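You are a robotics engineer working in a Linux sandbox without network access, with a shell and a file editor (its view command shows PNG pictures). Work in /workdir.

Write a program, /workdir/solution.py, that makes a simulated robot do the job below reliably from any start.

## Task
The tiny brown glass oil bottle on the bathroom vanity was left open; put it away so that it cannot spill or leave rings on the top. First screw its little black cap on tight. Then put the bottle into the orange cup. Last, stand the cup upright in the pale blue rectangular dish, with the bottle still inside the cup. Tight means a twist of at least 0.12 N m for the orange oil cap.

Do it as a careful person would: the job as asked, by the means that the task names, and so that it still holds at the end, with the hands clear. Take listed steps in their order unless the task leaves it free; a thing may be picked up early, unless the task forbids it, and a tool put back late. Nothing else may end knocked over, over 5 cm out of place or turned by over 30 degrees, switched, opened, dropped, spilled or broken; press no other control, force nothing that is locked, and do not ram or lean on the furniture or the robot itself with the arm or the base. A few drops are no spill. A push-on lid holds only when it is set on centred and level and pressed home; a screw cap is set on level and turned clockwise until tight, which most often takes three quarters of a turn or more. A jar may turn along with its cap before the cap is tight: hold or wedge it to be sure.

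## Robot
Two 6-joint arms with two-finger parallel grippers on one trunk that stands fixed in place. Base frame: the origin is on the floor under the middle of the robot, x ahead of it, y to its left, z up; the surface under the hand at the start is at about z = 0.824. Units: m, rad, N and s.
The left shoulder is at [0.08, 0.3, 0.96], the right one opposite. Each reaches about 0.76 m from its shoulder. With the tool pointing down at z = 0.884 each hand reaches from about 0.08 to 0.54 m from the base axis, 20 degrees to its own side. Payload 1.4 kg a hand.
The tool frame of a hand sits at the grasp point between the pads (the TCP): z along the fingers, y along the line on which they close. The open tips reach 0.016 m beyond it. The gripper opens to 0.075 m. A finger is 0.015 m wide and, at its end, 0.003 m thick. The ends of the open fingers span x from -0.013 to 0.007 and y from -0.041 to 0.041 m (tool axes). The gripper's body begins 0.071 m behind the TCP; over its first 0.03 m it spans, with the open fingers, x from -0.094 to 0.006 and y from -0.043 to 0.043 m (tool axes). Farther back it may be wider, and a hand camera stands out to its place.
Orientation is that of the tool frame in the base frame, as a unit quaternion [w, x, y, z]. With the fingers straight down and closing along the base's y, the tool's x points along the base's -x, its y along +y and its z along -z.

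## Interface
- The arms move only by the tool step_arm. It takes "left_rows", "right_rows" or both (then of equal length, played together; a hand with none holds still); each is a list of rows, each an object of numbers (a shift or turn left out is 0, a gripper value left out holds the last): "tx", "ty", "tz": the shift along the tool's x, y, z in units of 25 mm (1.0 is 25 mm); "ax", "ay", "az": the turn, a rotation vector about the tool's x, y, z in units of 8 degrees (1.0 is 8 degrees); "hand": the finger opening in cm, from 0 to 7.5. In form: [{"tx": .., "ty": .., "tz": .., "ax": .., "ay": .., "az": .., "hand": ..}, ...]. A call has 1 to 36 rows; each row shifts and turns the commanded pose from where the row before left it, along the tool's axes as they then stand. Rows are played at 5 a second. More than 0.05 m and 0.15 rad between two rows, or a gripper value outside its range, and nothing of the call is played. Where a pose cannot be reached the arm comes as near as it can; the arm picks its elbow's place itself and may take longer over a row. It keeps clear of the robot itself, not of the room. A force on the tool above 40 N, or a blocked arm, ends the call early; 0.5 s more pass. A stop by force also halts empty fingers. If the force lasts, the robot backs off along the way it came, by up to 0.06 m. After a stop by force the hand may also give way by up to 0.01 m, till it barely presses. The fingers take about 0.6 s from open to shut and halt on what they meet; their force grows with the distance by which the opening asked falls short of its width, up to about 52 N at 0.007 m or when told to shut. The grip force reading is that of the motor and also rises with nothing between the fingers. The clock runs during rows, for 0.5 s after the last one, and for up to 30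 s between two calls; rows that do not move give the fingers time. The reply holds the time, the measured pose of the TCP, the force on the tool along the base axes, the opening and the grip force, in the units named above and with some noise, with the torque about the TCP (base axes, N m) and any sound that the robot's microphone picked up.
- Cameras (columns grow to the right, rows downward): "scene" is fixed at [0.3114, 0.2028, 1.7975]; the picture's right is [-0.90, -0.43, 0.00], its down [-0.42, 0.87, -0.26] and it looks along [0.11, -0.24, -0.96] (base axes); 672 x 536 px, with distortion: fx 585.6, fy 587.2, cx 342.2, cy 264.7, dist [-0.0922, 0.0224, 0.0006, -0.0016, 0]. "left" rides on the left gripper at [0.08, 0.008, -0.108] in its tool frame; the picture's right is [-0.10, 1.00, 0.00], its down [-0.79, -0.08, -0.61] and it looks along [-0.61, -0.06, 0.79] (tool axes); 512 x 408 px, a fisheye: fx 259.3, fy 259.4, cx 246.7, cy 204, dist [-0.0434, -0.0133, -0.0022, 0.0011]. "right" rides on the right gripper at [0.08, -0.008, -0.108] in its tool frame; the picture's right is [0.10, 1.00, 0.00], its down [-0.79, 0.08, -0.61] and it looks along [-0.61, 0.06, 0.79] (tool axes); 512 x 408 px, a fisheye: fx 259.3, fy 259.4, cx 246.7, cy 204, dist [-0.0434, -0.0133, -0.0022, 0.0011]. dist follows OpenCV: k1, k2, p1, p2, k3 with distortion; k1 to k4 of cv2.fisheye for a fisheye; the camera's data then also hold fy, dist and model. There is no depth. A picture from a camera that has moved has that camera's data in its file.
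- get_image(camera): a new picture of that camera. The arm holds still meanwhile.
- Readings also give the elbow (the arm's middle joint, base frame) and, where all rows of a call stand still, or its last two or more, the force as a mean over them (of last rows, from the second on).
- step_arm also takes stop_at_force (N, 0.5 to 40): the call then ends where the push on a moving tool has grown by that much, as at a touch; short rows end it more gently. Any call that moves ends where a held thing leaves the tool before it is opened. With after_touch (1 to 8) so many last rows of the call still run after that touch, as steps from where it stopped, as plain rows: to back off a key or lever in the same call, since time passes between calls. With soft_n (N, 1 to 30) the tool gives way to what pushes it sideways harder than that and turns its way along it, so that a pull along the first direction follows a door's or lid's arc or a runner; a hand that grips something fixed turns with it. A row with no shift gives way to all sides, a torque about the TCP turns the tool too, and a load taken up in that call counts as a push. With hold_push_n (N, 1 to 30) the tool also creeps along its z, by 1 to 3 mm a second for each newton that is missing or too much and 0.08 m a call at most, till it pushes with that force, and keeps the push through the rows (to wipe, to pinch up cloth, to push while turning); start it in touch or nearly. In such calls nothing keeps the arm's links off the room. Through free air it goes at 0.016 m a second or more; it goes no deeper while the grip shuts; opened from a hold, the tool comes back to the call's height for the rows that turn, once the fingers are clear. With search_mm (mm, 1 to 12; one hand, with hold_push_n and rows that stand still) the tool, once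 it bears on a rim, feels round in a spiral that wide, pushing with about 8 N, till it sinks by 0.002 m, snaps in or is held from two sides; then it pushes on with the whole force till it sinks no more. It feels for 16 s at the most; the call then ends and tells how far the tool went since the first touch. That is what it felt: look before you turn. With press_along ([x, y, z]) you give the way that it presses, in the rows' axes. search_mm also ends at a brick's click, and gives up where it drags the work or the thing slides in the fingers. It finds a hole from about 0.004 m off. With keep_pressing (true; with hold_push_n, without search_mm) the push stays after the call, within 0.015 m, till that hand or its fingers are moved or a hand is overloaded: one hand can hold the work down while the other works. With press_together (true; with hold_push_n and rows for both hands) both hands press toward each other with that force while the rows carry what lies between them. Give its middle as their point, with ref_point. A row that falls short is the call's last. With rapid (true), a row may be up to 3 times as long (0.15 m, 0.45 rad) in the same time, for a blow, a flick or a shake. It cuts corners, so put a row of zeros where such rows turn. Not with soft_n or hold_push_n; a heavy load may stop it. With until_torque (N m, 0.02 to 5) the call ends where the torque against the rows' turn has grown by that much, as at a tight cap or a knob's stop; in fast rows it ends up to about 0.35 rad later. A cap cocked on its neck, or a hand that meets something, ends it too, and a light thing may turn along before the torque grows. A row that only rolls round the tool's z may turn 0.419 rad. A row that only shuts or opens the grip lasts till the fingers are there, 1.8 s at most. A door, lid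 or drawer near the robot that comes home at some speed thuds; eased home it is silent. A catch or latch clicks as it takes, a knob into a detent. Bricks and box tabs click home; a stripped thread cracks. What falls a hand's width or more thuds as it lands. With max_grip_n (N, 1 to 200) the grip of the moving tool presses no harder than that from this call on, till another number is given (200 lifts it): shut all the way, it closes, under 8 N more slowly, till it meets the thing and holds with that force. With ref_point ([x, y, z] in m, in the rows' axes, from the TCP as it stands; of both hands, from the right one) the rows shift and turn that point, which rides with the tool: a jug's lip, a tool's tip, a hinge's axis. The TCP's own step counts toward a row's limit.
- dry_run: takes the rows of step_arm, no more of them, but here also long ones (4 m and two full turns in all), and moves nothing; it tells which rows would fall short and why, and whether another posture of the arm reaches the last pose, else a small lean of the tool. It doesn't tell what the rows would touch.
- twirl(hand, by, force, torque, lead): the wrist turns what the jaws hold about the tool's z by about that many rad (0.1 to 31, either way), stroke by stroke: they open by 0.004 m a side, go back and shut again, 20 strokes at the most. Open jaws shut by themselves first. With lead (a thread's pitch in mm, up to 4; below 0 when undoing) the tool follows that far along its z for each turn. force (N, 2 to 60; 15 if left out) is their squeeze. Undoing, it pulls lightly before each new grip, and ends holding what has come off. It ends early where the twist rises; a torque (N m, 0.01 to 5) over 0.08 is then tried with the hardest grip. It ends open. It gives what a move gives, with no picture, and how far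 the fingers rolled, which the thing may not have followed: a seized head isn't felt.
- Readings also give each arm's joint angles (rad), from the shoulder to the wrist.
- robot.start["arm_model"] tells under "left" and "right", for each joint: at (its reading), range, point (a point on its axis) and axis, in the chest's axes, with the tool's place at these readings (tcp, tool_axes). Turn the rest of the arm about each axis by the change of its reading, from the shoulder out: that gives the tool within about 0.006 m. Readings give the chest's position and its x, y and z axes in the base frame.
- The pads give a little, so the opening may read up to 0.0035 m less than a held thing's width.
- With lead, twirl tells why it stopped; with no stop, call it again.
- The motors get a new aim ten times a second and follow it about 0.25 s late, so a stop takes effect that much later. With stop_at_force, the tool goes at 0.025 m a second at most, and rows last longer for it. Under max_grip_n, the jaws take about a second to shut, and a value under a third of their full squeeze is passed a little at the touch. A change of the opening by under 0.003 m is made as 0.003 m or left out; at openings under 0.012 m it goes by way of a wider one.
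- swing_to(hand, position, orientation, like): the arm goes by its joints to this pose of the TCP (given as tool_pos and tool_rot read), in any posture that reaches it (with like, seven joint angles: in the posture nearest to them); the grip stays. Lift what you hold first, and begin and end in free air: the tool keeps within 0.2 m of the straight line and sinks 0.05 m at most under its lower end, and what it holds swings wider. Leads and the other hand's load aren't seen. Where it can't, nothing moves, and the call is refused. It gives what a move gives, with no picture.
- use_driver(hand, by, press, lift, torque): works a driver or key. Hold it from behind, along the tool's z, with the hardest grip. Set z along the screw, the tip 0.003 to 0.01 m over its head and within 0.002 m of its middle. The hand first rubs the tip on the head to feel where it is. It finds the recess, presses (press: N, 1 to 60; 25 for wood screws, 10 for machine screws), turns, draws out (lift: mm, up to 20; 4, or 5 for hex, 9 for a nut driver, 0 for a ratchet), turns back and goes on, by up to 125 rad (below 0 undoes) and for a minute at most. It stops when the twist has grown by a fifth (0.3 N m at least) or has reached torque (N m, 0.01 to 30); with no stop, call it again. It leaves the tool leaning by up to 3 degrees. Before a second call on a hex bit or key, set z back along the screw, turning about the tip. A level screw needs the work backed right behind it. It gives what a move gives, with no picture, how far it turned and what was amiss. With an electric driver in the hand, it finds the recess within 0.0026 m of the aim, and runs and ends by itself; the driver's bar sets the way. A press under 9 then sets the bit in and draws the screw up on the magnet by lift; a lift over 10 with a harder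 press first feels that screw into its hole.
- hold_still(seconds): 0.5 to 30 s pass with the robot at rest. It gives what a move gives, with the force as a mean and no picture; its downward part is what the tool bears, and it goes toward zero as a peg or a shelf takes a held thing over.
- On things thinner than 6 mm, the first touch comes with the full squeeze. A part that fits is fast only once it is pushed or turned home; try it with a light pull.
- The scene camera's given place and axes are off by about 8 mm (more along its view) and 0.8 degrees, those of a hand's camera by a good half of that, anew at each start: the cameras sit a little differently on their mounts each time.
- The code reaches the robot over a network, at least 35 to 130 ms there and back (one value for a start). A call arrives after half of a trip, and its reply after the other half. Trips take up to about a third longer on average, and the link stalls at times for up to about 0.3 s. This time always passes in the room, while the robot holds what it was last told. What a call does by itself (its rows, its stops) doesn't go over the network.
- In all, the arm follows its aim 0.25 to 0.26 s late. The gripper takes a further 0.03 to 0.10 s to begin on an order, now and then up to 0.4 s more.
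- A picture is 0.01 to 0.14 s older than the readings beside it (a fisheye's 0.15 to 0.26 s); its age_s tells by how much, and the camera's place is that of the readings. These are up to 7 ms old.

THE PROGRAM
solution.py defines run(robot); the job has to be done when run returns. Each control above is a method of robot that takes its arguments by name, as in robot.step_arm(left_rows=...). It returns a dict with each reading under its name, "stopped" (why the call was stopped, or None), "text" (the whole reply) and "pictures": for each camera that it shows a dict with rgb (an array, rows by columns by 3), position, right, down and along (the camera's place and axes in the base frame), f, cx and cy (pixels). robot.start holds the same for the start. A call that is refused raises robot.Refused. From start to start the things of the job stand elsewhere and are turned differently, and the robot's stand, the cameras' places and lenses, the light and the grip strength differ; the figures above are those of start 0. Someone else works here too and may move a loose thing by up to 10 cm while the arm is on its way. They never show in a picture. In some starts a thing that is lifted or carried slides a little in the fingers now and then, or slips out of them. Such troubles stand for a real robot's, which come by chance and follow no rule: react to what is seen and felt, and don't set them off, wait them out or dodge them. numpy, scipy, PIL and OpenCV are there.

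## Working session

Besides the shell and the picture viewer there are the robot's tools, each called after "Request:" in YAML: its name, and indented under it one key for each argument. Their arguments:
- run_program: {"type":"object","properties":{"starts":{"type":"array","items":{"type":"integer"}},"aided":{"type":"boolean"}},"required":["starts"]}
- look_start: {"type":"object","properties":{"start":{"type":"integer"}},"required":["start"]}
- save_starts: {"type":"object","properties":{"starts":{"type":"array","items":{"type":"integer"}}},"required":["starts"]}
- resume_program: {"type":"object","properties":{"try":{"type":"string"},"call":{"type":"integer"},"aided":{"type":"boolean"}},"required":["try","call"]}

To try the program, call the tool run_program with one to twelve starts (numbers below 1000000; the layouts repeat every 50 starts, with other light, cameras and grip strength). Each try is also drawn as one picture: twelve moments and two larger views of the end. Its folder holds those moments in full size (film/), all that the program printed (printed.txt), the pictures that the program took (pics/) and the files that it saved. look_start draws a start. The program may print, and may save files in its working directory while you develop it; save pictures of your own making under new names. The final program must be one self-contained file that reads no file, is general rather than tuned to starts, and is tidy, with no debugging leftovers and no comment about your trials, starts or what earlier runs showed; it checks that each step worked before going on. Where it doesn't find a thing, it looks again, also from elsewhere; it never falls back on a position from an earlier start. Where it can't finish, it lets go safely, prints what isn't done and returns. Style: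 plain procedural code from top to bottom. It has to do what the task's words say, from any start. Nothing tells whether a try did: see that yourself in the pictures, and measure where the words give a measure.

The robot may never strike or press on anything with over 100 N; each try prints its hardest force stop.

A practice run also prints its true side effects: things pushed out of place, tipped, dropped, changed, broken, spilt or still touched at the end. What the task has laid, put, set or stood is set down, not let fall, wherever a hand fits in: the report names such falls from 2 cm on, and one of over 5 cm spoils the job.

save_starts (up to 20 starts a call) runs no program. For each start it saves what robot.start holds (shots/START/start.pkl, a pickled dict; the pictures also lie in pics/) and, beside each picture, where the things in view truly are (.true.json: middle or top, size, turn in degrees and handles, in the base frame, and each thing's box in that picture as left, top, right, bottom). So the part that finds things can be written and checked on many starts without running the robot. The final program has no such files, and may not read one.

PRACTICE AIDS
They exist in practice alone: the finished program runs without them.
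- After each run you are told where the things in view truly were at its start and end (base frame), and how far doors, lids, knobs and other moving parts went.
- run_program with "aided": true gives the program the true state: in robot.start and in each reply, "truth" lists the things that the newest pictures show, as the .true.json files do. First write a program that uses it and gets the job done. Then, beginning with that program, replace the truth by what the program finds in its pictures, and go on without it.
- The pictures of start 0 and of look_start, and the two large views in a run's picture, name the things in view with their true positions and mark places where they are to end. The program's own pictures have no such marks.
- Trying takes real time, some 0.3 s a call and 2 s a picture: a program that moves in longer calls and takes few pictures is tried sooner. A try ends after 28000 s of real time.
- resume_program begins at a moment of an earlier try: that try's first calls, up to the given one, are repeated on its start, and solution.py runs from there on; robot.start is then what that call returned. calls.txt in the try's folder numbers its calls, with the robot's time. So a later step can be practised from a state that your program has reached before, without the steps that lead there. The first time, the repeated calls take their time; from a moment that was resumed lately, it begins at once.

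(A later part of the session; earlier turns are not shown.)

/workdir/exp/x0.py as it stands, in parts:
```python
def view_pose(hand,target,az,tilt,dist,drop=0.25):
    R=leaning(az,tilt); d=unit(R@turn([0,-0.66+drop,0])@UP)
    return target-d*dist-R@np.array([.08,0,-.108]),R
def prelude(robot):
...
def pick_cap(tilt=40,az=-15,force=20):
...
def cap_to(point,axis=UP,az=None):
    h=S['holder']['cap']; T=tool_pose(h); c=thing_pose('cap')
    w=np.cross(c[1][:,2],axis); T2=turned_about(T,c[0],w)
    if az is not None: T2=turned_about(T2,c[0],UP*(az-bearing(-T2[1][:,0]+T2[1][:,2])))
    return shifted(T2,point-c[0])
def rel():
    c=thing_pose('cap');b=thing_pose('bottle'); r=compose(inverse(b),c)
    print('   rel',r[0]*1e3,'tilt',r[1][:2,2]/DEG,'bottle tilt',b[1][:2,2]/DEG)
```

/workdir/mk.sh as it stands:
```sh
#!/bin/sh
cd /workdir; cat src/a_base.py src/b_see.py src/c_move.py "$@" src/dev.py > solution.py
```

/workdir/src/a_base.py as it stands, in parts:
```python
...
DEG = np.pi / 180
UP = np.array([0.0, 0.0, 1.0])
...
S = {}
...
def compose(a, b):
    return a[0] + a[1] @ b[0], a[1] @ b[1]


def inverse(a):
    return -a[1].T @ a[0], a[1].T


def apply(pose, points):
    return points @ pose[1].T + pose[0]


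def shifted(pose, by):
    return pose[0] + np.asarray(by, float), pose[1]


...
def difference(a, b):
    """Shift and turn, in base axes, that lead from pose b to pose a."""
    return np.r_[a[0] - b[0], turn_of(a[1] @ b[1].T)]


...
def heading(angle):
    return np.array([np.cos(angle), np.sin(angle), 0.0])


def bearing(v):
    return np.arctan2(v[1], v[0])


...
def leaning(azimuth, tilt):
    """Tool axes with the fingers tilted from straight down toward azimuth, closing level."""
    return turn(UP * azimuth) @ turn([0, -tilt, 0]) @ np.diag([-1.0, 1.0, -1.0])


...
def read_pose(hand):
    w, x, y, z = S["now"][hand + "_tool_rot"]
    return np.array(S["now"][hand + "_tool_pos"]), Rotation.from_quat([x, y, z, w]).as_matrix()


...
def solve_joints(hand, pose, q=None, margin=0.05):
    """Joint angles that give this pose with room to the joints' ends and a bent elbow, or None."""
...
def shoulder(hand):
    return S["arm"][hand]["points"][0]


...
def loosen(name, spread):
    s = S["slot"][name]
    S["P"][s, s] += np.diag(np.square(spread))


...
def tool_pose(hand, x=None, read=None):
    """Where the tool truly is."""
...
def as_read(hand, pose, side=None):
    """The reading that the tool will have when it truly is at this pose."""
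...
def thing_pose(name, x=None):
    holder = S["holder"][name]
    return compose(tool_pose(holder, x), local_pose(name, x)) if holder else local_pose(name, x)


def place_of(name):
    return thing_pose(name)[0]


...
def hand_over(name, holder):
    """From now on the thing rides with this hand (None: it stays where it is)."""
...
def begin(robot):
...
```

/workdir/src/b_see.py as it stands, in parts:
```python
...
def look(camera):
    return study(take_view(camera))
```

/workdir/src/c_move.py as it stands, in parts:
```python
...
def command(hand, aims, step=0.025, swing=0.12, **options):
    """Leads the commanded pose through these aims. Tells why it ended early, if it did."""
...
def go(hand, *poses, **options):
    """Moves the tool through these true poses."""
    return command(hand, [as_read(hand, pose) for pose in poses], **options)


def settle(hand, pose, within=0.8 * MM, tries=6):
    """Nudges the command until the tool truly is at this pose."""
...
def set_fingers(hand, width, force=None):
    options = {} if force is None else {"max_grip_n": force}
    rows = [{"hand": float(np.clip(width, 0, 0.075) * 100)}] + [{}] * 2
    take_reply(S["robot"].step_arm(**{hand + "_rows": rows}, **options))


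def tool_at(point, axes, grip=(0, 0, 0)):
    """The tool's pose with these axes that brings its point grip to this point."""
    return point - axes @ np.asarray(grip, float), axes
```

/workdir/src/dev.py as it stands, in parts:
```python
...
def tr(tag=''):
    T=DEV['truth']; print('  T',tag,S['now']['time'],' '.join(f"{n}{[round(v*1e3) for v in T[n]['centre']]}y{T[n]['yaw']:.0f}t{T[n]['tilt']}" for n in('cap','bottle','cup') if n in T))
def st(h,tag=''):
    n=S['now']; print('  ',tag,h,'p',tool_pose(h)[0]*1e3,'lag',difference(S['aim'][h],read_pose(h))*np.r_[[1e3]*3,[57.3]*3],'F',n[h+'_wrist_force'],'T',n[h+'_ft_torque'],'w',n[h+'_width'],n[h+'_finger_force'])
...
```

View /tmp/m.png

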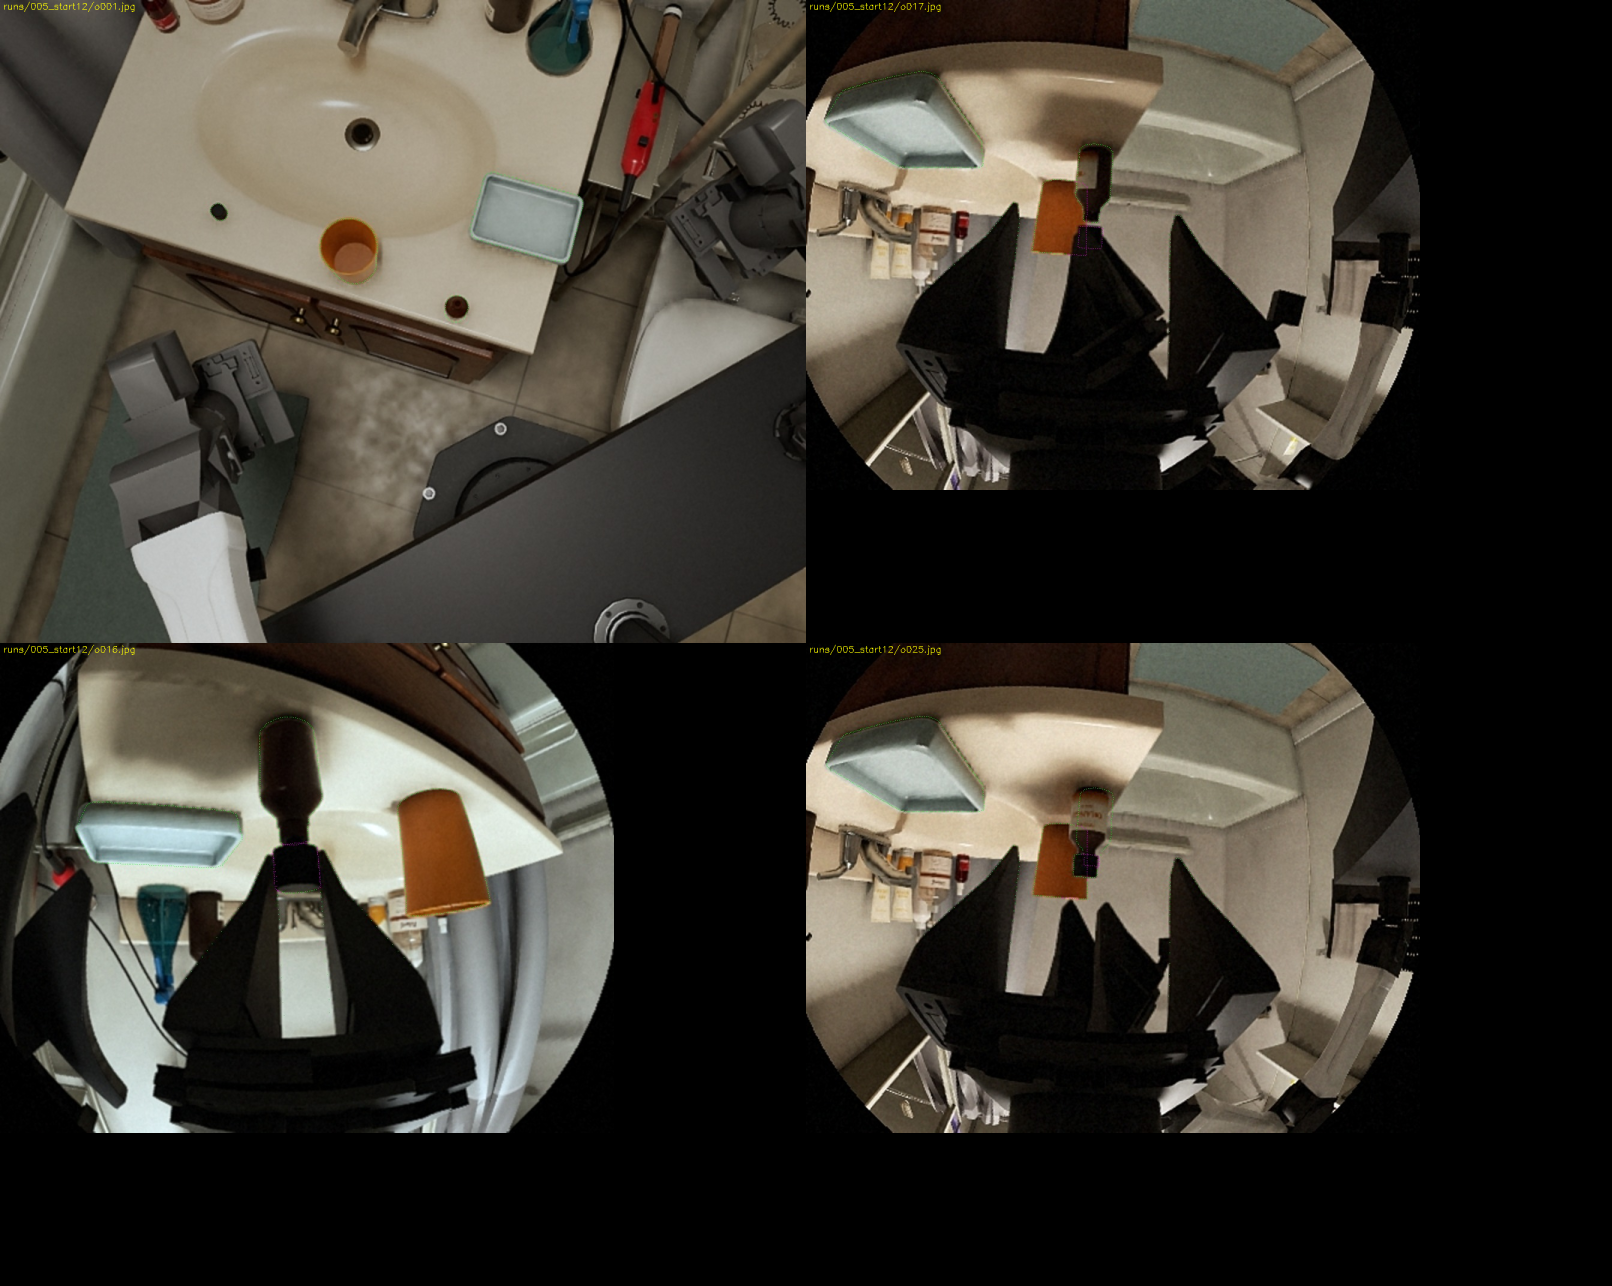

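```bash
cd /workdir; cat > /tmp/t.py <<'E'
import pickle,sys
exec(open('/workdir/src/a_base.py').read())
class R: start=pickle.load(open('/workdir/shots/12/start.pkl','rb'))
begin(R)
np.set_printoptions(precision=2,suppress=True,linewidth=200)
print(S['arm']['left']['range'], S['arm']['left']['points'])
for tilt in (70,75,80,85,90):
    for daz in (-30,-15,0,15,30):
        ok=[d for d in np.arange(.3,.8,.01) if solve_joints('left',(shoulder('left')*[1,1,0]+heading(-45*DEG)*d+UP*.851,leaning((-45+daz)*DEG,tilt*DEG))) is not None]
        print(tilt,daz,(round(min(ok),2),round(max(ok),2)) if ok else None,end=' | ')
    print()
print('right ratchet')
for d in (.40,.45,.5,.55,.6):
    for tilt in (0,10,15,20,30,40):
        ok=[a for a in range(-150,151,10) if solve_joints('right',(shoulder('right')*[1,1,0]+heading(38*DEG)*d+UP*.898,leaning((38+a)*DEG,tilt*DEG))) is not None]
        print(d,tilt,(min(ok),max(ok),len(ok)) if ok else None,end=' | ')
    print()
print(R.start['text'])
E
python3 /tmp/t.py
```

```text
Traceback (most recent call last):
  File "/tmp/t.py", line 4, in <module>
    begin(R)
    ~~~~~^^^
  File "<string>", line 322, in begin
NameError: name 'stated_pose' is not defined
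```

```bash
cd /workdir; sed -i "s#exec(open('/workdir/src/a_base.py').read())#exec(open('/workdir/src/a_base.py').read()+open('/workdir/src/b_see.py').read())#" /tmp/t.py; python3 /tmp/t.py
```

```text
[[-2.58  3.02]
 [-1.54  2.06]
 [ 0.03  3.05]
 [-1.54  1.54]
 [ 0.03  3.11]
 [-2.06  2.06]] [[0.06 0.3  0.92]
 [0.08 0.3  0.96]
 [0.2  0.3  1.2 ]
 [0.44 0.3  1.13]
 [0.48 0.3  1.05]
 [0.44 0.3  1.02]]
70 -30 (np.float64(0.3), np.float64(0.71)) | 70 -15 (np.float64(0.32), np.float64(0.73)) | 70 0 (np.float64(0.33), np.float64(0.74)) | 70 15 (np.float64(0.32), np.float64(0.73)) | 70 30 (np.float64(0.3), np.float64(0.71)) | 
75 -30 (np.float64(0.3), np.float64(0.72)) | 75 -15 (np.float64(0.33), np.float64(0.74)) | 75 0 (np.float64(0.35), np.float64(0.75)) | 75 15 (np.float64(0.33), np.float64(0.74)) | 75 30 (np.float64(0.3), np.float64(0.72)) | 
80 -30 (np.float64(0.35), np.float64(0.73)) | 80 -15 (np.float64(0.41), np.float64(0.75)) | 80 0 (np.float64(0.43), np.float64(0.76)) | 80 15 (np.float64(0.41), np.float64(0.75)) | 80 30 (np.float64(0.35), np.float64(0.73)) | 
85 -30 (np.float64(0.44), np.float64(0.73)) | 85 -15 (np.float64(0.48), np.float64(0.76)) | 85 0 (np.float64(0.49), np.float64(0.76)) | 85 15 (np.float64(0.48), np.float64(0.76)) | 85 30 (np.float64(0.44), np.float64(0.73)) | 
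90 -30 (np.float64(0.51), np.float64(0.74)) | 90 -15 (np.float64(0.54), np.float64(0.76)) | 90 0 (np.float64(0.54), np.float64(0.76)) | 90 15 (np.float64(0.54), np.float64(0.76)) | 90 30 (np.float64(0.51), np.float64(0.74)) | 
right ratchet
0.4 0 (-120, 120, 25) | 0.4 10 (-110, 110, 23) | 0.4 15 (-110, 110, 23) | 0.4 20 (-110, 110, 23) | 0.4 30 (-100, 100, 21) | 0.4 40 (-90, 90, 19) | 
0.45 0 (-120, 120, 24) | 0.45 10 (-110, 110, 23) | 0.45 15 (-110, 110, 23) | 0.45 20 (-110, 110, 23) | 0.45 30 (-90, 90, 19) | 0.45 40 (-90, 90, 19) | 
0.5 0 (-110, 110, 2) | 0.5 10 None | 0.5 15 (-70, 70, 15) | 0.5 20 (-80, 80, 17) | 0.5 30 (-80, 80, 17) | 0.5 40 (-80, 80, 17) | 
0.55 0 None | 0.55 10 None | 0.55 15 None | 0.55 20 None | 0.55 30 (-50, 50, 11) | 0.55 40 (-60, 60, 13) | 
0.6 0 None | 0.6 10 None | 0.6 15 None | 0.6 20 None | 0.6 30 None | 0.6 40 (-40, 40, 9) | 
time: 0.0
left_tool_pos: [0.3981, 0.2974, 0.886]
left_tool_rot: [0.003, 0.005, 1.0, -0.003]
left_wrist_force: [-0.4, 0.1, 0.1]
left_ft_torque: [-0.01, -0.02, -0.03]
left_width: 0.0749
left_finger_force: 0.0
left_joint angles: [0.005, 0.464, 0.0, 1.627, 1.045, 1.566, -0.005]
left_elbow: [0.1979, 0.2988, 1.1959]
right_tool_pos: [0.3882, -0.2222, 0.8846]
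right_tool_rot: [0.001, 0.0, 1.0, 0.003]
right_wrist_force: [-0.1, -0.3, -0.6]
right_ft_torque: [0.03, -0.04, -0.02]
right_width: 0.0749
right_finger_force: 0.0
right_joint angles: [0.202, 0.461, 0.0, 1.637, 1.04, 1.564, 0.204]
right_elbow: [0.195, -0.2721, 1.196]
chest position: [-0.0002, -0.0001, 0.96]
chest axes: [[1.0, 0.0, 0.0], [0.0, 1.0, 0.0], [0.0, 0.0, 1.0]]
```

```bash
cd /workdir; cat > exp/x2.py <<'E'
def run(robot):
    prelude(robot)
    print(robot.dry_run(left_rows=[{}])['text'])
    print(robot.dry_run(left_rows=[{'tz':20}])['text'])
    pick_cap()
    h='left'; b=place_of('bottle'); az=bearing(b-shoulder(h))
    go(h,shifted(tool_pose(h),UP*.09))
    go('right',view_pose('right',b+UP*.055,50*DEG,50*DEG,.24,0.1)); look('right')
    go(h,cap_to(b+UP*.12,az=az+20*DEG),cap_to(b+UP*.075,az=az+20*DEG)); look(h); look('right'); rel(); tr()
    settle(h,cap_to(place_of('bottle')+UP*.065),.0005); look(h); look('right'); rel(); tr(); st(h)
    for i in range(12):
        e=difference(cap_to(place_of('bottle')+UP*.06),tool_pose(h))
        command(h,[shifted(S['aim'][h],[e[0]*.5,e[1]*.5,-.002])]); st(h); tr()
        if compose(inverse(thing_pose('bottle')),thing_pose('cap'))[0][2]<.0555: break
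    rel()
    set_fingers(h,.035); tr(); hand_over('cap',None); loosen('bottle',[.002,.002,0,0,0,0]); loosen('cap',[.002,.002,.002,.02,.02,0])
    go(h,shifted(tool_pose(h),UP*.04),step=.008); look(h); look('right'); rel(); tr()
    R=leaning(-45*DEG,78*DEG); g=lambda back,up=0:tool_at(place_of('bottle')+UP*(.024+up)-heading(-45*DEG)*back,R,[0,0,.004])
    set_fingers(h,.055)
    go(h,g(.07,.12),g(.06,.01)); look(h); settle(h,g(.04)); look(h)
    go(h,g(0),step=.006); settle(h,g(0)); look(h); look('right'); settle(h,g(0)); st(h); tr()
    set_fingers(h,0,30); st(h,'hold'); tr(); loosen('bottle',[.002,.002,0.001,0.03,0.03,0]); loosen('cap',[.002,.002,.002,.02,.02,0]); look(h); look('right'); rel()
    h='right'; a0=bearing(place_of('bottle')-shoulder(h))
    g=lambda a,up=0:tool_at(apply(thing_pose('cap'),UP*.010)+UP*up,leaning(a0+a*DEG,20*DEG),[0,0,.008])
    set_fingers(h,.034)
    go(h,g(35,.09),g(35,.035)); look(h); rel(); settle(h,g(35,.02)); look(h); rel()
    go(h,g(35),step=.005)
    for k in range(9):
        settle(h,g(35)); st(h,'before'); tr()
        set_fingers(h,0,30); st(h,'gripped'); tr()
        off=difference(S['aim'][h],read_pose(h)); stop=None
        for a in (21,7,-7,-21,-35):
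            stop=command(h,[as_read(h,g(a))],swing=.04,until_torque=.15); st(h,f'a{a}'); st('left'); tr()
            if stop: break
        set_fingers(h,.03); tr()
        if stop: break
        go(h,g(0),g(35))
    go(h,shifted(tool_pose(h),UP*.05),step=.008); look(h); rel()
    set_fingers('left',.055); tr()
    go('left',shifted(tool_pose('left'),-heading(-45*DEG)*.05)); look('left'); tr()
    command('left',[shifted(S['aim']['left'],[0,0,.15])])
    command('left',[shifted(S['aim']['left'],[0,0,.2]),shifted(S['aim']['left'],[.5,0,.2])]); st('left')
    print(S['now']['text'])
    print(robot.dry_run(left_rows=[{}])['text'])
E
./mk.sh exp/x0.py exp/x2.py
```

```text
(no output)
```

Request:
run_program:
  starts: [12]
  aided: true

```text
start 12: the program ran to its end; ended at 142 s after 127 calls; force stops 0; side effects: none; picture: runs/006_start12/film.png
truly, at the start (base frame, m): orange oil bottle middle [0.388, -0.002, 0.858], turned 43.0 degrees; orange cup middle [0.503, 0.081, 0.872], turned -47.0 degrees; soap dish middle [0.45, -0.136, 0.839], turned 46.0 degrees; curling iron middle [0.508, -0.355, 0.843], turned -45.0 degrees; hair dryer cord middle [0.432, -0.401, 0.927]; coil hair tie middle [0.401, -0.394, 0.974], turned 35.0 degrees; curling iron clamp middle [0.542, -0.389, 0.861], turned to -0.0 degrees (shut 0.0, open 20.0); curling iron cord middle [0.525, -0.306, 0.719]; water spray trigger middle [0.607, -0.275, 0.96], turned to -0.0 degrees (shut 0.0, open 22.0); fuchsia lipstick middle [0.378, -0.449, 0.995], turned -45.0 degrees; glass ring dish middle [0.453, -0.445, 0.985], turned -45.0 degrees; water spray bottle middle [0.636, -0.291, 0.917], turned -120.0 degrees; fuchsia lipstick cap middle [0.378, -0.449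, 1.02], turned -45.0 degrees; orange oil cap middle [0.643, 0.205, 0.837], turned -45.0 degrees; coil hair tie middle [0.393, -0.495, 0.974], turned -5.0 degrees; toilet flush lever middle [0.439, -0.482, 0.728], turned to -0.0 degrees (shut 0.0, open 32.0)
truly, at the end (base frame, m): orange oil bottle middle [0.391, -0.001, 0.858], turned 44.0 degrees; orange cup middle [0.503, 0.081, 0.872], turned -47.0 degrees; soap dish middle [0.45, -0.136, 0.839], turned 46.0 degrees; orange oil cap middle [0.423, -0.065, 0.837], turned -120.0 degrees; curling iron switch middle [0.465, -0.312, 0.866], slid to 0.0 (shut 0.0, open 0.012); water spray trigger middle [0.607, -0.275, 0.96], turned to -0.0 degrees (shut 0.0, open 22.0); water spray bottle middle [0.636, -0.291, 0.917], turned -120.0 degrees; curling iron middle [0.508, -0.355, 0.843], turned -45.0 degrees; coil hair tie middle [0.401, -0.394, 0.974], turned 35.0 degrees; sink stopper middle [0.704, -0.022, 0.711], slid to 0.0 (shut 0.0, open 0.006); beard wash pump middle [0.713, -0.253, 0.997], slid to -0.0 (shut 0.0, open 0.014); hair dryer cord middle [0.432, -0.401, 0.927]; cold sink handle middle [0.776, -0.162, 0.888], turned to 0.0 degrees (shut 0.0, open 70.0); beard wash bottle middle [0.716, -0.26, 0.899], turned -155.0 degrees; curling iron cord middle [0.525, -0.306, 0.719]; curling iron clamp middle [0.542, -0.389, 0.861], turned to -0.0 degrees (shut 0.0, open 20.0)
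truly, parts that move: curling iron clamp turns from 0 (shut) to 20 (open) degrees: -0 at the start, -0 to -0 on the way, -0 at the end; water spray trigger turns from 0 (shut) to 22 (open) degrees: -0 at the start, -0 to -0 on the way, -0 at the end; toilet flush lever turns from 0 (shut) to 32 (open) degrees: -0 at the start, -0 to -0 on the way, -0 at the end; curling iron switch slides from 0 (shut) to 12 (open) mm: 0 at the start, 0 to 0 on the way, 0 at the end; black claw clip jaw turns from 0 (shut) to 45 (open) degrees: -0 at the start, -0 to -0 on the way, -0 at the end; sink stopper slides from 0 (shut) to 6 (open) mm: 0 at the start, 0 to 0 on the way, 0 at the end; beard wash pump slides from 0 (shut) to 14 (open) mm: -0 at the start, -0 to -0 on the way, -0 at the end; face mist spray button slides from 0 (shut) to 5 (open) mm: -0 at the start, -0 to -0 on the way, -0 at the end
 measured one']
   a7 right p [392.38   2.71 909.11] lag [0. 0. 0. 0. 0. 0.] F [-2.0, -2.1, -1.6] T [0.01, -0.01, -0.12] w 0.0099 30.0
    left p [388.64   2.05 861.62] lag [ -5.45   0.41 -10.64   2.73   1.42  -0.58] F [0.7, 0.1, 0.7] T [0.09, 0.09, 0.05] w 0.0271 28.9
  T  130.8 cap[423, -65, 837]y-120t0 bottle[391, -1, 868]y44t4 cup[503, 81, 872]y-47t0
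  T  132.3 cap[423, -65, 837]y-120t0 bottle[391, -1, 867]y44t3 cup[503, 81, 872]y-47t0
 pic28 right fingers:0.78/0.99 cup:0.96/0.81 bottle:0.03/0.28! dish:0.68/0.47 | cap[-41.7  74.   40. ]t1/0 bottle[-2.2  1.8 -8.5]t1/3 cup[-0.8 -0.3 -0.6]t0/0 dish[-1.7 -0.6 -0.1]t0/0 0.2s
   rel [-0.33 11.1  39.92] tilt [-1.76  0.46] bottle tilt [1.04 0.8 ]
  T  136.3 cap[423, -65, 837]y-120t0 bottle[391, -1, 858]y44t0 cup[503, 81, 872]y-47t0
   !! 123 step_arm None ['left hand out of reach, approached as far as the arm can: row 2 (row 2: joint 4 at its end (1 is at the shoulder); short by 0.013 m and 0.017 rad)']
 pic29 left fingers:0.96/1.00 cup:0.76/1.00 bottle:0.55/0.75 cap:0.47/0.19! dish:0.02/0.83! | cap[-41.4  74.   40. ]t1/0 bottle[-2.9  0.6  1.3]t1/0 cup[-0.3 -0.3 -0.6]t0/0 dish[-1.6 -0.6 -0.1]t0/0 0.3s
  T  137.3 cap[423, -65, 837]y-120t0 bottle[391, -1, 858]y44t0 cup[503, 81, 872]y-47t0
   !! 126 step_arm None ['left hand out of reach, approached as far as the arm can: row 6 (row 6: the arm would meet the other arm; short by 0.014 m and 0.0 rad)']
    left p [ 360.21   35.15 1145.6 ] lag [491.12   0.53  64.95   0.92  -0.72  -0.45] F [-1.2, 0.3, -1.7] T [0.03, 0.14, 0.05] w 0.0551 0.0
time: 141.5
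left_tool_pos: [0.3606, 0.035, 1.15]
left_tool_rot: [0.602, 0.292, 0.701, -0.247]
left_wrist_force: [-1.2, 0.3, -1.7]
left_ft_torque: [0.03, 0.14, 0.05]
left_width: 0.0551
left_finger_force: 0.0
left_joint angles: [0.684, -0.389, 0.0, 2.094, 0.021, 1.471, -0.021]
left_elbow: [-0.0019, 0.3509, 1.204]
left hand out of reach, approached as far as the arm can: row 6 (row 6: the arm would meet the other arm; short by 0.014 m and 0.0 rad)
right_tool_pos: [0.401, 0.0062, 0.9726]
right_tool_rot: [0.213, -0.436, 0.866, 0.122]
right_wrist_force: [0.2, 0.3, 2.6]
right_ft_torque: [0.13, -0.02, -0.02]
right_width: 0.03
right_finger_force: 0.0
right_joint angles: [0.702, 0.443, 0.0, 1.342, 0.876, 1.435, -0.201]
right_elbow: [0.1619, -0.214, 1.1981]
left joints allow a turn about the tool's z of: [1.92, 0.0]
chest position: [-0.0002, -0.0001, 0.96]
chest axes: [[1.0, 0.0, 0.0], [0.0, 1.0, 0.0], [0.0, 0.0, 1.0]]
every row is in reach
```

```bash
cd /workdir; sed -n '1,200p' runs/006_start12/printed.txt | cut -c1-230 | sed -n '8,110p'
```

```text
every row is in reach
left hand would fall short: row 1 (row 1: the arm is stretched; short by 0.035 m and 0.0 rad; no clear posture reaches the last pose from here; it does with the tool turned by [-0.122, -0.506, -0.017] rad about the base axes)
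 pic8 left fingers:0.87/1.00 cap:1.00/0.79 | cap[-1.3  0.6 -0.1]t0/0 bottle[-1.  -0.7  0.4]t0/0 cup[-1.2 -0.2 -0.3]t0/0 dish[-1.4 -1.1  0. ]t0/0 0.1s
 pic9 left fingers:0.87/1.00 cap:1.00/0.72 | cap[-1.7  0.4 -0.1]t0/0 bottle[-0.9 -0.7  0.4]t0/0 cup[-1.3 -0.3 -0.4]t0/0 dish[-1.4 -1.1  0. ]t0/0 0.1s
 pic10 left fingers:0.90/1.00 cap:1.00/0.63 | cap[-1.9  0.5 -0.1]t0/0 bottle[-1.  -0.7  0.4]t0/0 cup[-1.4 -0.2 -0.4]t0/0 dish[-1.4 -1.   0. ]t0/0 0.1s
   at cap left p [636.02 206.25 847.95] lag [ 0.3  -1.39 -3.79  0.2   0.7  -0.38] F [-6.5, 0.9, 0.9] T [-0.01, -0.02, -0.03] w 0.0399 0.1
   shut left p [636.51 206.04 847.24] lag [-0.4  -2.19 -3.99  0.14  0.6  -0.27] F [-6.5, 0.5, 0.8] T [0.03, -0.07, -0.05] w 0.0182 19.6
  T  45.2 cap[644, 205, 837]y-45t0 bottle[388, -2, 858]y43t0 cup[503, 81, 872]y-47t0
 pic11 left fingers:0.74/0.87 cap:1.00/0.35 | cap[-3.6 -0.5  0.4]t0/0 bottle[-1.  -0.7  0.4]t0/0 cup[-1.4 -0.2 -0.4]t0/0 dish[-1.4 -1.   0. ]t0/0 0.1s
 pic12 left fingers:0.76/0.88 cap:1.00/0.56 | cap[-3.2  0.8  1.4]t1/1 bottle[-1.  -0.8  0.4]t0/0 cup[-1.4 -0.2 -0.4]t0/0 dish[-1.4 -1.  -0. ]t0/0 0.1s
   up left p [634.14 206.81 868.96] lag [ 2.   -1.5   9.76 -0.2  -0.84 -0.03] F [2.1, 0.3, -1.7] T [-0.04, -0.03, 0.0] w 0.0182 19.7
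  T  47.1 cap[641, 205, 857]y-45t1 bottle[388, -2, 858]y43t0 cup[503, 81, 872]y-47t0
 pic13 right fingers:1.00/1.00 cup:1.00/0.77 bottle:0.72/1.00 dish:0.45/1.00 | cap[-3.4  1.5 -0.6]t1/1 bottle[-1.2 -0.4  0.5]t0/0 cup[-1.5 -0.2 -0.4]t0/0 dish[-1.8 -0.8 -0. ]t0/0 0.1s
 pic14 left fingers:0.65/0.87 cup:0.98/1.00 bottle:0.63/0.99 cap:0.96/0.55 dish:0.56/1.00 | cap[-2.4  0.3  2.6]t1/1 bottle[-1.2 -0.5  0.5]t0/0 cup[-1.5 -0.3 -0.4]t0/0 dish[-1.8 -0.9 -0. ]t0/0 0.2s
 pic15 right fingers:1.00/1.00 cup:1.00/0.66 bottle:0.66/1.00 cap:0.86/0.29 dish:0.43/1.00 | cap[-1.3  0.1  2.1]t1/1 bottle[-1.2 -0.2  0.5]t0/0 cup[-1.3 -0.2 -0.4]t0/0 dish[-1.7 -0.6 -0. ]t0/0 0.2s
   rel [ 1.61 -1.15 81.07] tilt [0.27 0.9 ] bottle tilt [-0.09 -0.02]
  T  54.2 cap[390, -2, 916]y-53t1 bottle[388, -2, 858]y43t0 cup[503, 81, 872]y-47t0
 pic16 left fingers:0.72/0.88 cup:0.90/1.00 bottle:0.59/0.87 cap:1.00/0.36 dish:0.53/1.00 | cap[-1.1 -0.2  1.4]t0/0 bottle[-1.1 -0.3  0.5]t0/0 cup[-1.3 -0.2 -0.4]t0/0 dish[-1.7 -0.7 -0. ]t0/0 0.2s
 pic17 right fingers:1.00/1.00 cup:1.00/0.58 bottle:0.59/0.91 dish:0.44/1.00 | cap[-1.1 -0.2  1.4]t0/0 bottle[-1.2 -0.2  0.5]t0/0 cup[-1.3 -0.2 -0.4]t0/0 dish[-1.7 -0.7 -0. ]t0/0 0.1s
   rel [-1.4   1.36 62.44] tilt [ 0.23 -0.39] bottle tilt [-0.1  -0.02]
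  T  60.4 cap[386, -2, 898]y-53t0 bottle[388, -2, 858]y43t0 cup[503, 81, 872]y-47t0
    left p [380.6   -0.36 910.11] lag [ 0.12 -1.91  0.81  0.12 -0.21 -0.04] F [-2.4, 3.3, -1.7] T [-0.05, -0.08, 0.04] w 0.0182 19.6
    left p [381.1    0.12 909.38] lag [ 0.7  -2.02 -1.39  0.12 -0.21 -0.04] F [-2.1, 2.0, -0.3] T [0.02, 0.01, 0.02] w 0.0182 19.4
  T  61.9 cap[386, -2, 898]y-53t0 bottle[388, -2, 858]y43t0 cup[503, 81, 872]y-47t0
    left p [381.25  -0.02 907.59] lag [ 1.12 -1.98 -1.69 -0.02 -0.33 -0.1 ] F [-2.3, 1.5, 1.3] T [0.0, -0.01, 0.0] w 0.0182 19.5
  T  62.7 cap[387, -2, 896]y-53t0 bottle[388, -2, 858]y43t0 cup[503, 81, 872]y-47t0
    left p [382.09  -1.02 907.05] lag [ 0.87 -1.07 -3.19  0.14 -0.11 -0.05] F [-1.0, 2.1, 1.6] T [0.04, 0.02, 0.0] w 0.0182 19.7
  T  63.5 cap[388, -4, 896]y-53t0 bottle[388, -2, 858]y43t0 cup[503, 81, 872]y-47t0
    left p [383.43  -2.05 907.17] lag [-0.6  -0.35 -5.19  0.49  0.08 -0.17] F [-2.5, -0.6, 5.2] T [0.07, 0.04, 0.1] w 0.0182 19.3
  T  64.3 cap[389, -5, 896]y-53t0 bottle[388, -2, 859]y43t0 cup[503, 81, 872]y-47t0
    left p [384.59  -3.57 907.39] lag [-2.14  1.98 -7.39  0.84  0.48 -0.2 ] F [-0.4, -0.4, 3.0] T [0.03, 0.0, 0.06] w 0.0182 19.7
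  T  65.1 cap[390, -6, 896]y-53t1 bottle[388, -2, 858]y43t0 cup[503, 81, 872]y-47t0
    left p [385.92  -5.12 908.09] lag [ -4.46   5.07 -10.09   1.3    0.9   -0.17] F [1.8, -2.8, 3.0] T [0.03, 0.06, 0.04] w 0.0182 19.9
  T  66.0 cap[392, -8, 897]y-53t2 bottle[389, -3, 859]y43t2 cup[503, 81, 872]y-47t0
    left p [386.24  -5.22 908.23] lag [ -6.35   7.43 -12.09   1.75   1.43  -0.04] F [3.4, -4.2, 4.8] T [0.05, 0.09, 0.01] w 0.0182 19.8
  T  66.8 cap[392, -8, 897]y-53t2 bottle[389, -3, 859]y43t2 cup[503, 81, 872]y-47t0
    left p [385.23  -4.02 907.48] lag [ -7.09   8.55 -13.19   2.08   1.73  -0.06] F [2.3, -3.1, 3.0] T [0.07, 0.1, 0.0] w 0.0182 20.4
  T  67.6 cap[391, -7, 896]y-53t3 bottle[388, -2, 858]y43t0 cup[503, 81, 872]y-47t0
    left p [384.99  -4.07 907.52] lag [ -8.23  10.27 -15.19   2.44   2.17  -0.07] F [1.8, -2.5, 2.7] T [0.03, 0.08, -0.01] w 0.0182 19.5
  T  68.4 cap[391, -7, 896]y-53t3 bottle[388, -2, 858]y43t0 cup[503, 81, 872]y-47t0
    left p [385.21  -3.82 907.43] lag [ -9.65  11.81 -17.09   2.94   2.54  -0.16] F [2.3, -3.6, 4.3] T [0.02, 0.15, 0.0] w 0.0182 19.6
  T  69.2 cap[391, -7, 897]y-53t4 bottle[388, -2, 858]y43t0 cup[503, 81, 872]y-47t0
    left p [385.22  -3.75 907.33] lag [-10.98  13.43 -18.99   3.42   3.06  -0.14] F [0.9, -2.2, 4.8] T [0.05, 0.14, 0.01] w 0.0182 19.2
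  T  70.1 cap[391, -7, 897]y-53t5 bottle[388, -2, 858]y43t0 cup[503, 81, 872]y-47t0
    left p [385.24  -3.67 907.32] lag [-12.32  15.01 -20.99   3.75   3.36  -0.16] F [1.9, -3.4, 4.4] T [0.05, 0.11, -0.02] w 0.0182 19.5
  T  70.9 cap[391, -7, 897]y-53t5 bottle[388, -2, 858]y43t0 cup[503, 81, 872]y-47t0
   rel [ 0.01 -5.84 60.1 ] tilt [-0.03  4.76] bottle tilt [-0.1  -0.02]
   !! 69 step_arm None ['heard: thud']
  T  72.3 cap[423, -65, 837]y-120t0 bottle[388, -2, 858]y43t0 cup[503, 81, 872]y-47t0
 pic18 left fingers:0.84/1.00 cup:0.94/1.00 bottle:0.63/0.81 dish:0.52/0.95 | cap[-44.7  72.4  42.9]t1/0 bottle[-0.5 -1.3  0.5]t0/0 cup[-1.4 -0.2 -0.4]t0/0 dish[-1.8 -0.7 -0. ]t0/0 0.1s
 pic19 right fingers:0.99/0.98 cup:0.98/0.75 bottle:0.56/0.85 cap:0.00/0.53! dish:0.44/1.00 | cap[-44.8  72.4  42.8]t1/0 bottle[-1.4 -0.6  0.5]t0/0 cup[-1.5 -0.2 -0.4]t0/0 dish[-1.8 -0.7 -0. ]t0/0 0.2s
   rel [ 0.25 12.99 42.82] tilt [0.02 0.75] bottle tilt [-0.11 -0.04]
  T  74.2 cap[423, -65, 837]y-120t0 bottle[388, -2, 858]y43t0 cup[503, 81, 872]y-47t0
 pic20 left fingers:0.82/1.00 cup:0.78/1.00 bottle:0.80/0.74 cap:0.55/0.41 dish:0.33/0.81! | cap[-41.8  74.   40. ]t1/0 bottle[-1.2 -0.7  0.7]t0/0 cup[-0.6 -0.3 -0.6]t0/0 dish[-1.7 -0.8 -0. ]t0/0 0.3s
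 pic21 left fingers:0.87/1.00 cup:0.74/1.00 bottle:0.52/0.76 cap:0.05/0.49! dish:0.00/0.84! | cap[-41.7  74.   40. ]t1/0 bottle[-1.2 -0.7  0.7]t0/0 cup[-0.6 -0.3 -0.6]t0/0 dish[-1.7 -0.8 -0. ]t0/0 0.3s
 pic22 left fingers:0.85/1.00 cup:0.72/1.00 bottle:0.43/0.78 cap:0.04/0.54! dish:0.00/0.84! | cap[-41.6  74.   40. ]t1/0 bottle[-1.2 -0.6  0.7]t0/0 cup[-0.6 -0.3 -0.6]t0/0 dish[-1.7 -0.7 -0. ]t0/0 0.3s
 pic23 right fingers:0.58/0.93 cup:0.99/0.78 bottle:0.58/0.41 dish:0.45/1.00 | cap[-41.7  74.   40. ]t1/0 bottle[-1.2 -0.6  0.7]t0/0 cup[-0.6 -0.3 -0.6]t0/0 dish[-1.8 -0.7 -0. ]t0/0 0.1s
    left p [384.51  -0.34 854.21] lag [-2.05  2.01 -2.84  0.56  0.54 -0.03] F [1.5, -1.7, 1.5] T [0.03, 0.07, 0.0] w 0.0551 0.1
  T  97.3 cap[423, -65, 837]y-120t0 bottle[388, -2, 858]y43t0 cup[503, 81, 872]y-47t0
   hold left p [384.07  -0.4  854.23] lag [-1.65  2.01 -2.84  0.52  0.46 -0.  ] F [0.3, -1.3, -0.1] T [0.05, 0.03, 0.02] w 0.0271 28.8
  T  99.5 cap[423, -65, 837]y-120t0 bottle[387, -4, 859]y43t1 cup[503, 81, 872]y-47t0
 pic24 left fingers:0.75/0.66 cup:0.70/1.00 bottle:0.30/0.40! cap:0.26/0.23! dish:0.00/0.89! | cap[-41.7  74.   40. ]t1/0 bottle[-0.2  1.4 -0.3]t0/0 cup[-0.7 -0.3 -0.6]t0/0 dish[-1.8 -0.7 -0. ]t0/0 0.6s
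 pic25 right fingers:0.63/0.90 cup:0.98/0.77 bottle:0.91/0.52 dish:0.45/1.00 | cap[-41.6  74.   40. ]t1/0 bottle[ 1.8  4.7 -0.5]t1/0 cup[-0.6 -0.3 -0.6]t0/0 dish[-1.7 -0.7 -0.1]t0/0 0.1s
   rel [-0.31 11.1  39.91] tilt [-1.75  0.46] bottle tilt [1.04 0.79]
 pic26 right fingers:0.70/0.66 cup:0.98/0.86 dish:0.88/0.27 | cap[-41.8  74.1  39.9]t1/0 bottle[ 1.6  4.8 -0.5]t1/0 cup[-0.8 -0.3 -0.6]t0/0 dish[-1.9 -0.7 -0.1]t0/0 0.1s
   rel [-0.34 11.09 39.9 ] tilt [-1.75  0.44] bottle tilt [1.04 0.8 ]
 pic27 right fingers:0.71/0.64 cup:0.98/0.78 | cap[-41.7  74.   40. ]t1/0 bottle[ 0.8  0.8 -0.5]t1/3 cup[-0.7 -0.3 -0.5]t0/0 dish[-1.7 -0.6 -0.1]t0/0 0.1s
   rel [-0.35 11.1  39.93] tilt [-1.77  0.46] bottle tilt [1.05 0.81]
   !! 113 step_arm None ['right hand out of reach, approached as far as the arm can: row 2 (row 2: the arm would meet the other arm; short by 0.003 m and 0.017 rad)']
   !! 114 step_arm None ['right hand out of reach, approached as far as the arm can: row 1 (row 1: the arm would meet the other arm; short by 0.003 m and 0.017 rad)']
   !! 115 step_arm None ['right hand out of reach, approached as far as the arm can: row 1 (row 1: the arm would meet the other arm; short by 0.003 m and 0.017 rad)']
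   before right p [392.62  14.3  902.22] lag [ -71.91  -33.83 -116.17  -16.66   13.8     4.47] F [0.5, -12.7, 23.9] T [1.26, 0.51, 0.1] w 0.0333 0.1
  T  123.8 cap[423, -65, 837]y-120t0 bottle[390, 3, 860]y46t5 cup[503, 81, 872]y-47t0
   gripped right p [391.64  11.36 895.88] lag [ -69.51  -31.83 -109.27  -15.72   13.93    2.41] F [-1.2, -12.1, 21.7] T [1.15, -0.01, 0.32] w 0.0112 26.5
  T  125.8 cap[423, -65, 837]y-120t0 bottle[392, 7, 859]y48t5 cup[503, 81, 872]y-47t0
   a21 right p [392.05   4.08 907.9 ] lag [-14.39   4.26 -21.97  -3.69   2.69   1.21] F [0.1, -0.7, -4.9] T [0.07, -0.18, 0.02] w 0.0109 29.4
    left p [387.65   3.23 859.5 ] lag [-4.45 -0.79 -8.44  2.65  0.68 -0.89] F [-0.4, 2.6, -0.8] T [-0.1, 0.23, -0.01] w 0.0271 29.8
  T  129.1 cap[423, -65, 837]y-120t0 bottle[391, 1, 866]y45t3 cup[503, 81, 872]y-47t0
   !! 118 step_arm stopped in row 6 (right hand): the torque grew by the amount asked; the commanded pose is now the measured one ['stopped in row 6 (right hand): the torque grew by the amount asked; the commanded pose is now the 
   a7 right p [392.38   2.71 909.11] lag [0. 0. 0. 0. 0. 0.] F [-2.0, -2.1, -1.6] T [0.01, -0.01, -0.12] w 0.0099 30.0
    left p [388.64   2.05 861.62] lag [ -5.45   0.41 -10.64   2.73   1.42  -0.58] F [0.7, 0.1, 0.7] T [0.09, 0.09, 0.05] w 0.0271 28.9
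  T  130.8 cap[423, -65, 837]y-120t0 bottle[391, -1, 868]y44t4 cup[503, 81, 872]y-47t0
  T  132.3 cap[423, -65, 837]y-120t0 bottle[391, -1, 867]y44t3 cup[503, 81, 872]y-47t0
 pic28 right fingers:0.78/0.99 cup:0.96/0.81 bottle:0.03/0.28! dish:0.68/0.47 | cap[-41.7  74.   40. ]t1/0 bottle[-2.2  1.8 -8.5]t1/3 cup[-0.8 -0.3 -0.6]t0/0 dish[-1.7 -0.6 -0.1]t0/0 0.2s
   rel [-0.33 11.1  39.92] tilt [-1.76  0.46] bottle tilt [1.04 0.8 ]
  T  136.3 cap[423, -65, 837]y-120t0 bottle[391, -1, 858]y44t0 cup[503, 81, 872]y-47t0
   !! 123 step_arm None ['left hand out of reach, approached as far as the arm can: row 2 (row 2: joint 4 at its end (1 is at the shoulder); short by 0.013 m and 0.017 rad)']
 pic29 left fingers:0.96/1.00 cup:0.76/1.00 bottle:0.55/0.75 cap:0.47/0.19! dish:0.02/0.83! | cap[-41.4  74.   40. ]t1/0 bottle[-2.9  0.6  1.3]t1/0 cup[-0.3 -0.3 -0.6]t0/0 dish[-1.6 -0.6 -0.1]t0/0 0.3s
  T  137.3 cap[423, -65, 837]y-120t0 bottle[391, -1, 858]y44t0 cup[503, 81, 872]y-47t0
   !! 126 step_arm None ['left hand out of reach, approached as far as the arm can: row 6 (row 6: the arm would meet the other arm; short by 0.014 m and 0.0 rad)']
    left p [ 360.21   35.15 1145.6 ] lag [491.12   0.53  64.95   0.92  -0.72  -0.45] F [-1.2, 0.3, -1.7] T [0.03, 0.14, 0.05] w 0.0551 0.0
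time: 141.5
left_tool_pos: [0.3606, 0.035, 1.15]
left_tool_rot: [0.602, 0.292, 0.701, -0.247]
left_wrist_force: [-1.2, 0.3, -1.7]
left_ft_torque: [0.03, 0.14, 0.05]
left_width: 0.0551
left_finger_force: 0.0
left_joint angles: [0.684, -0.389, 0.0, 2.094, 0.021, 1.471, -0.021]
left_elbow: [-0.0019, 0.3509, 1.204]
left hand out of reach, approached as far as the arm can: row 6 (row 6: the arm would meet the other arm; short by 0.014 m and 0.0 rad)
right_tool_pos: [0.401, 0.0062, 0.9726]
right_tool_rot: [0.213, -0.436, 0.866, 0.122]
```

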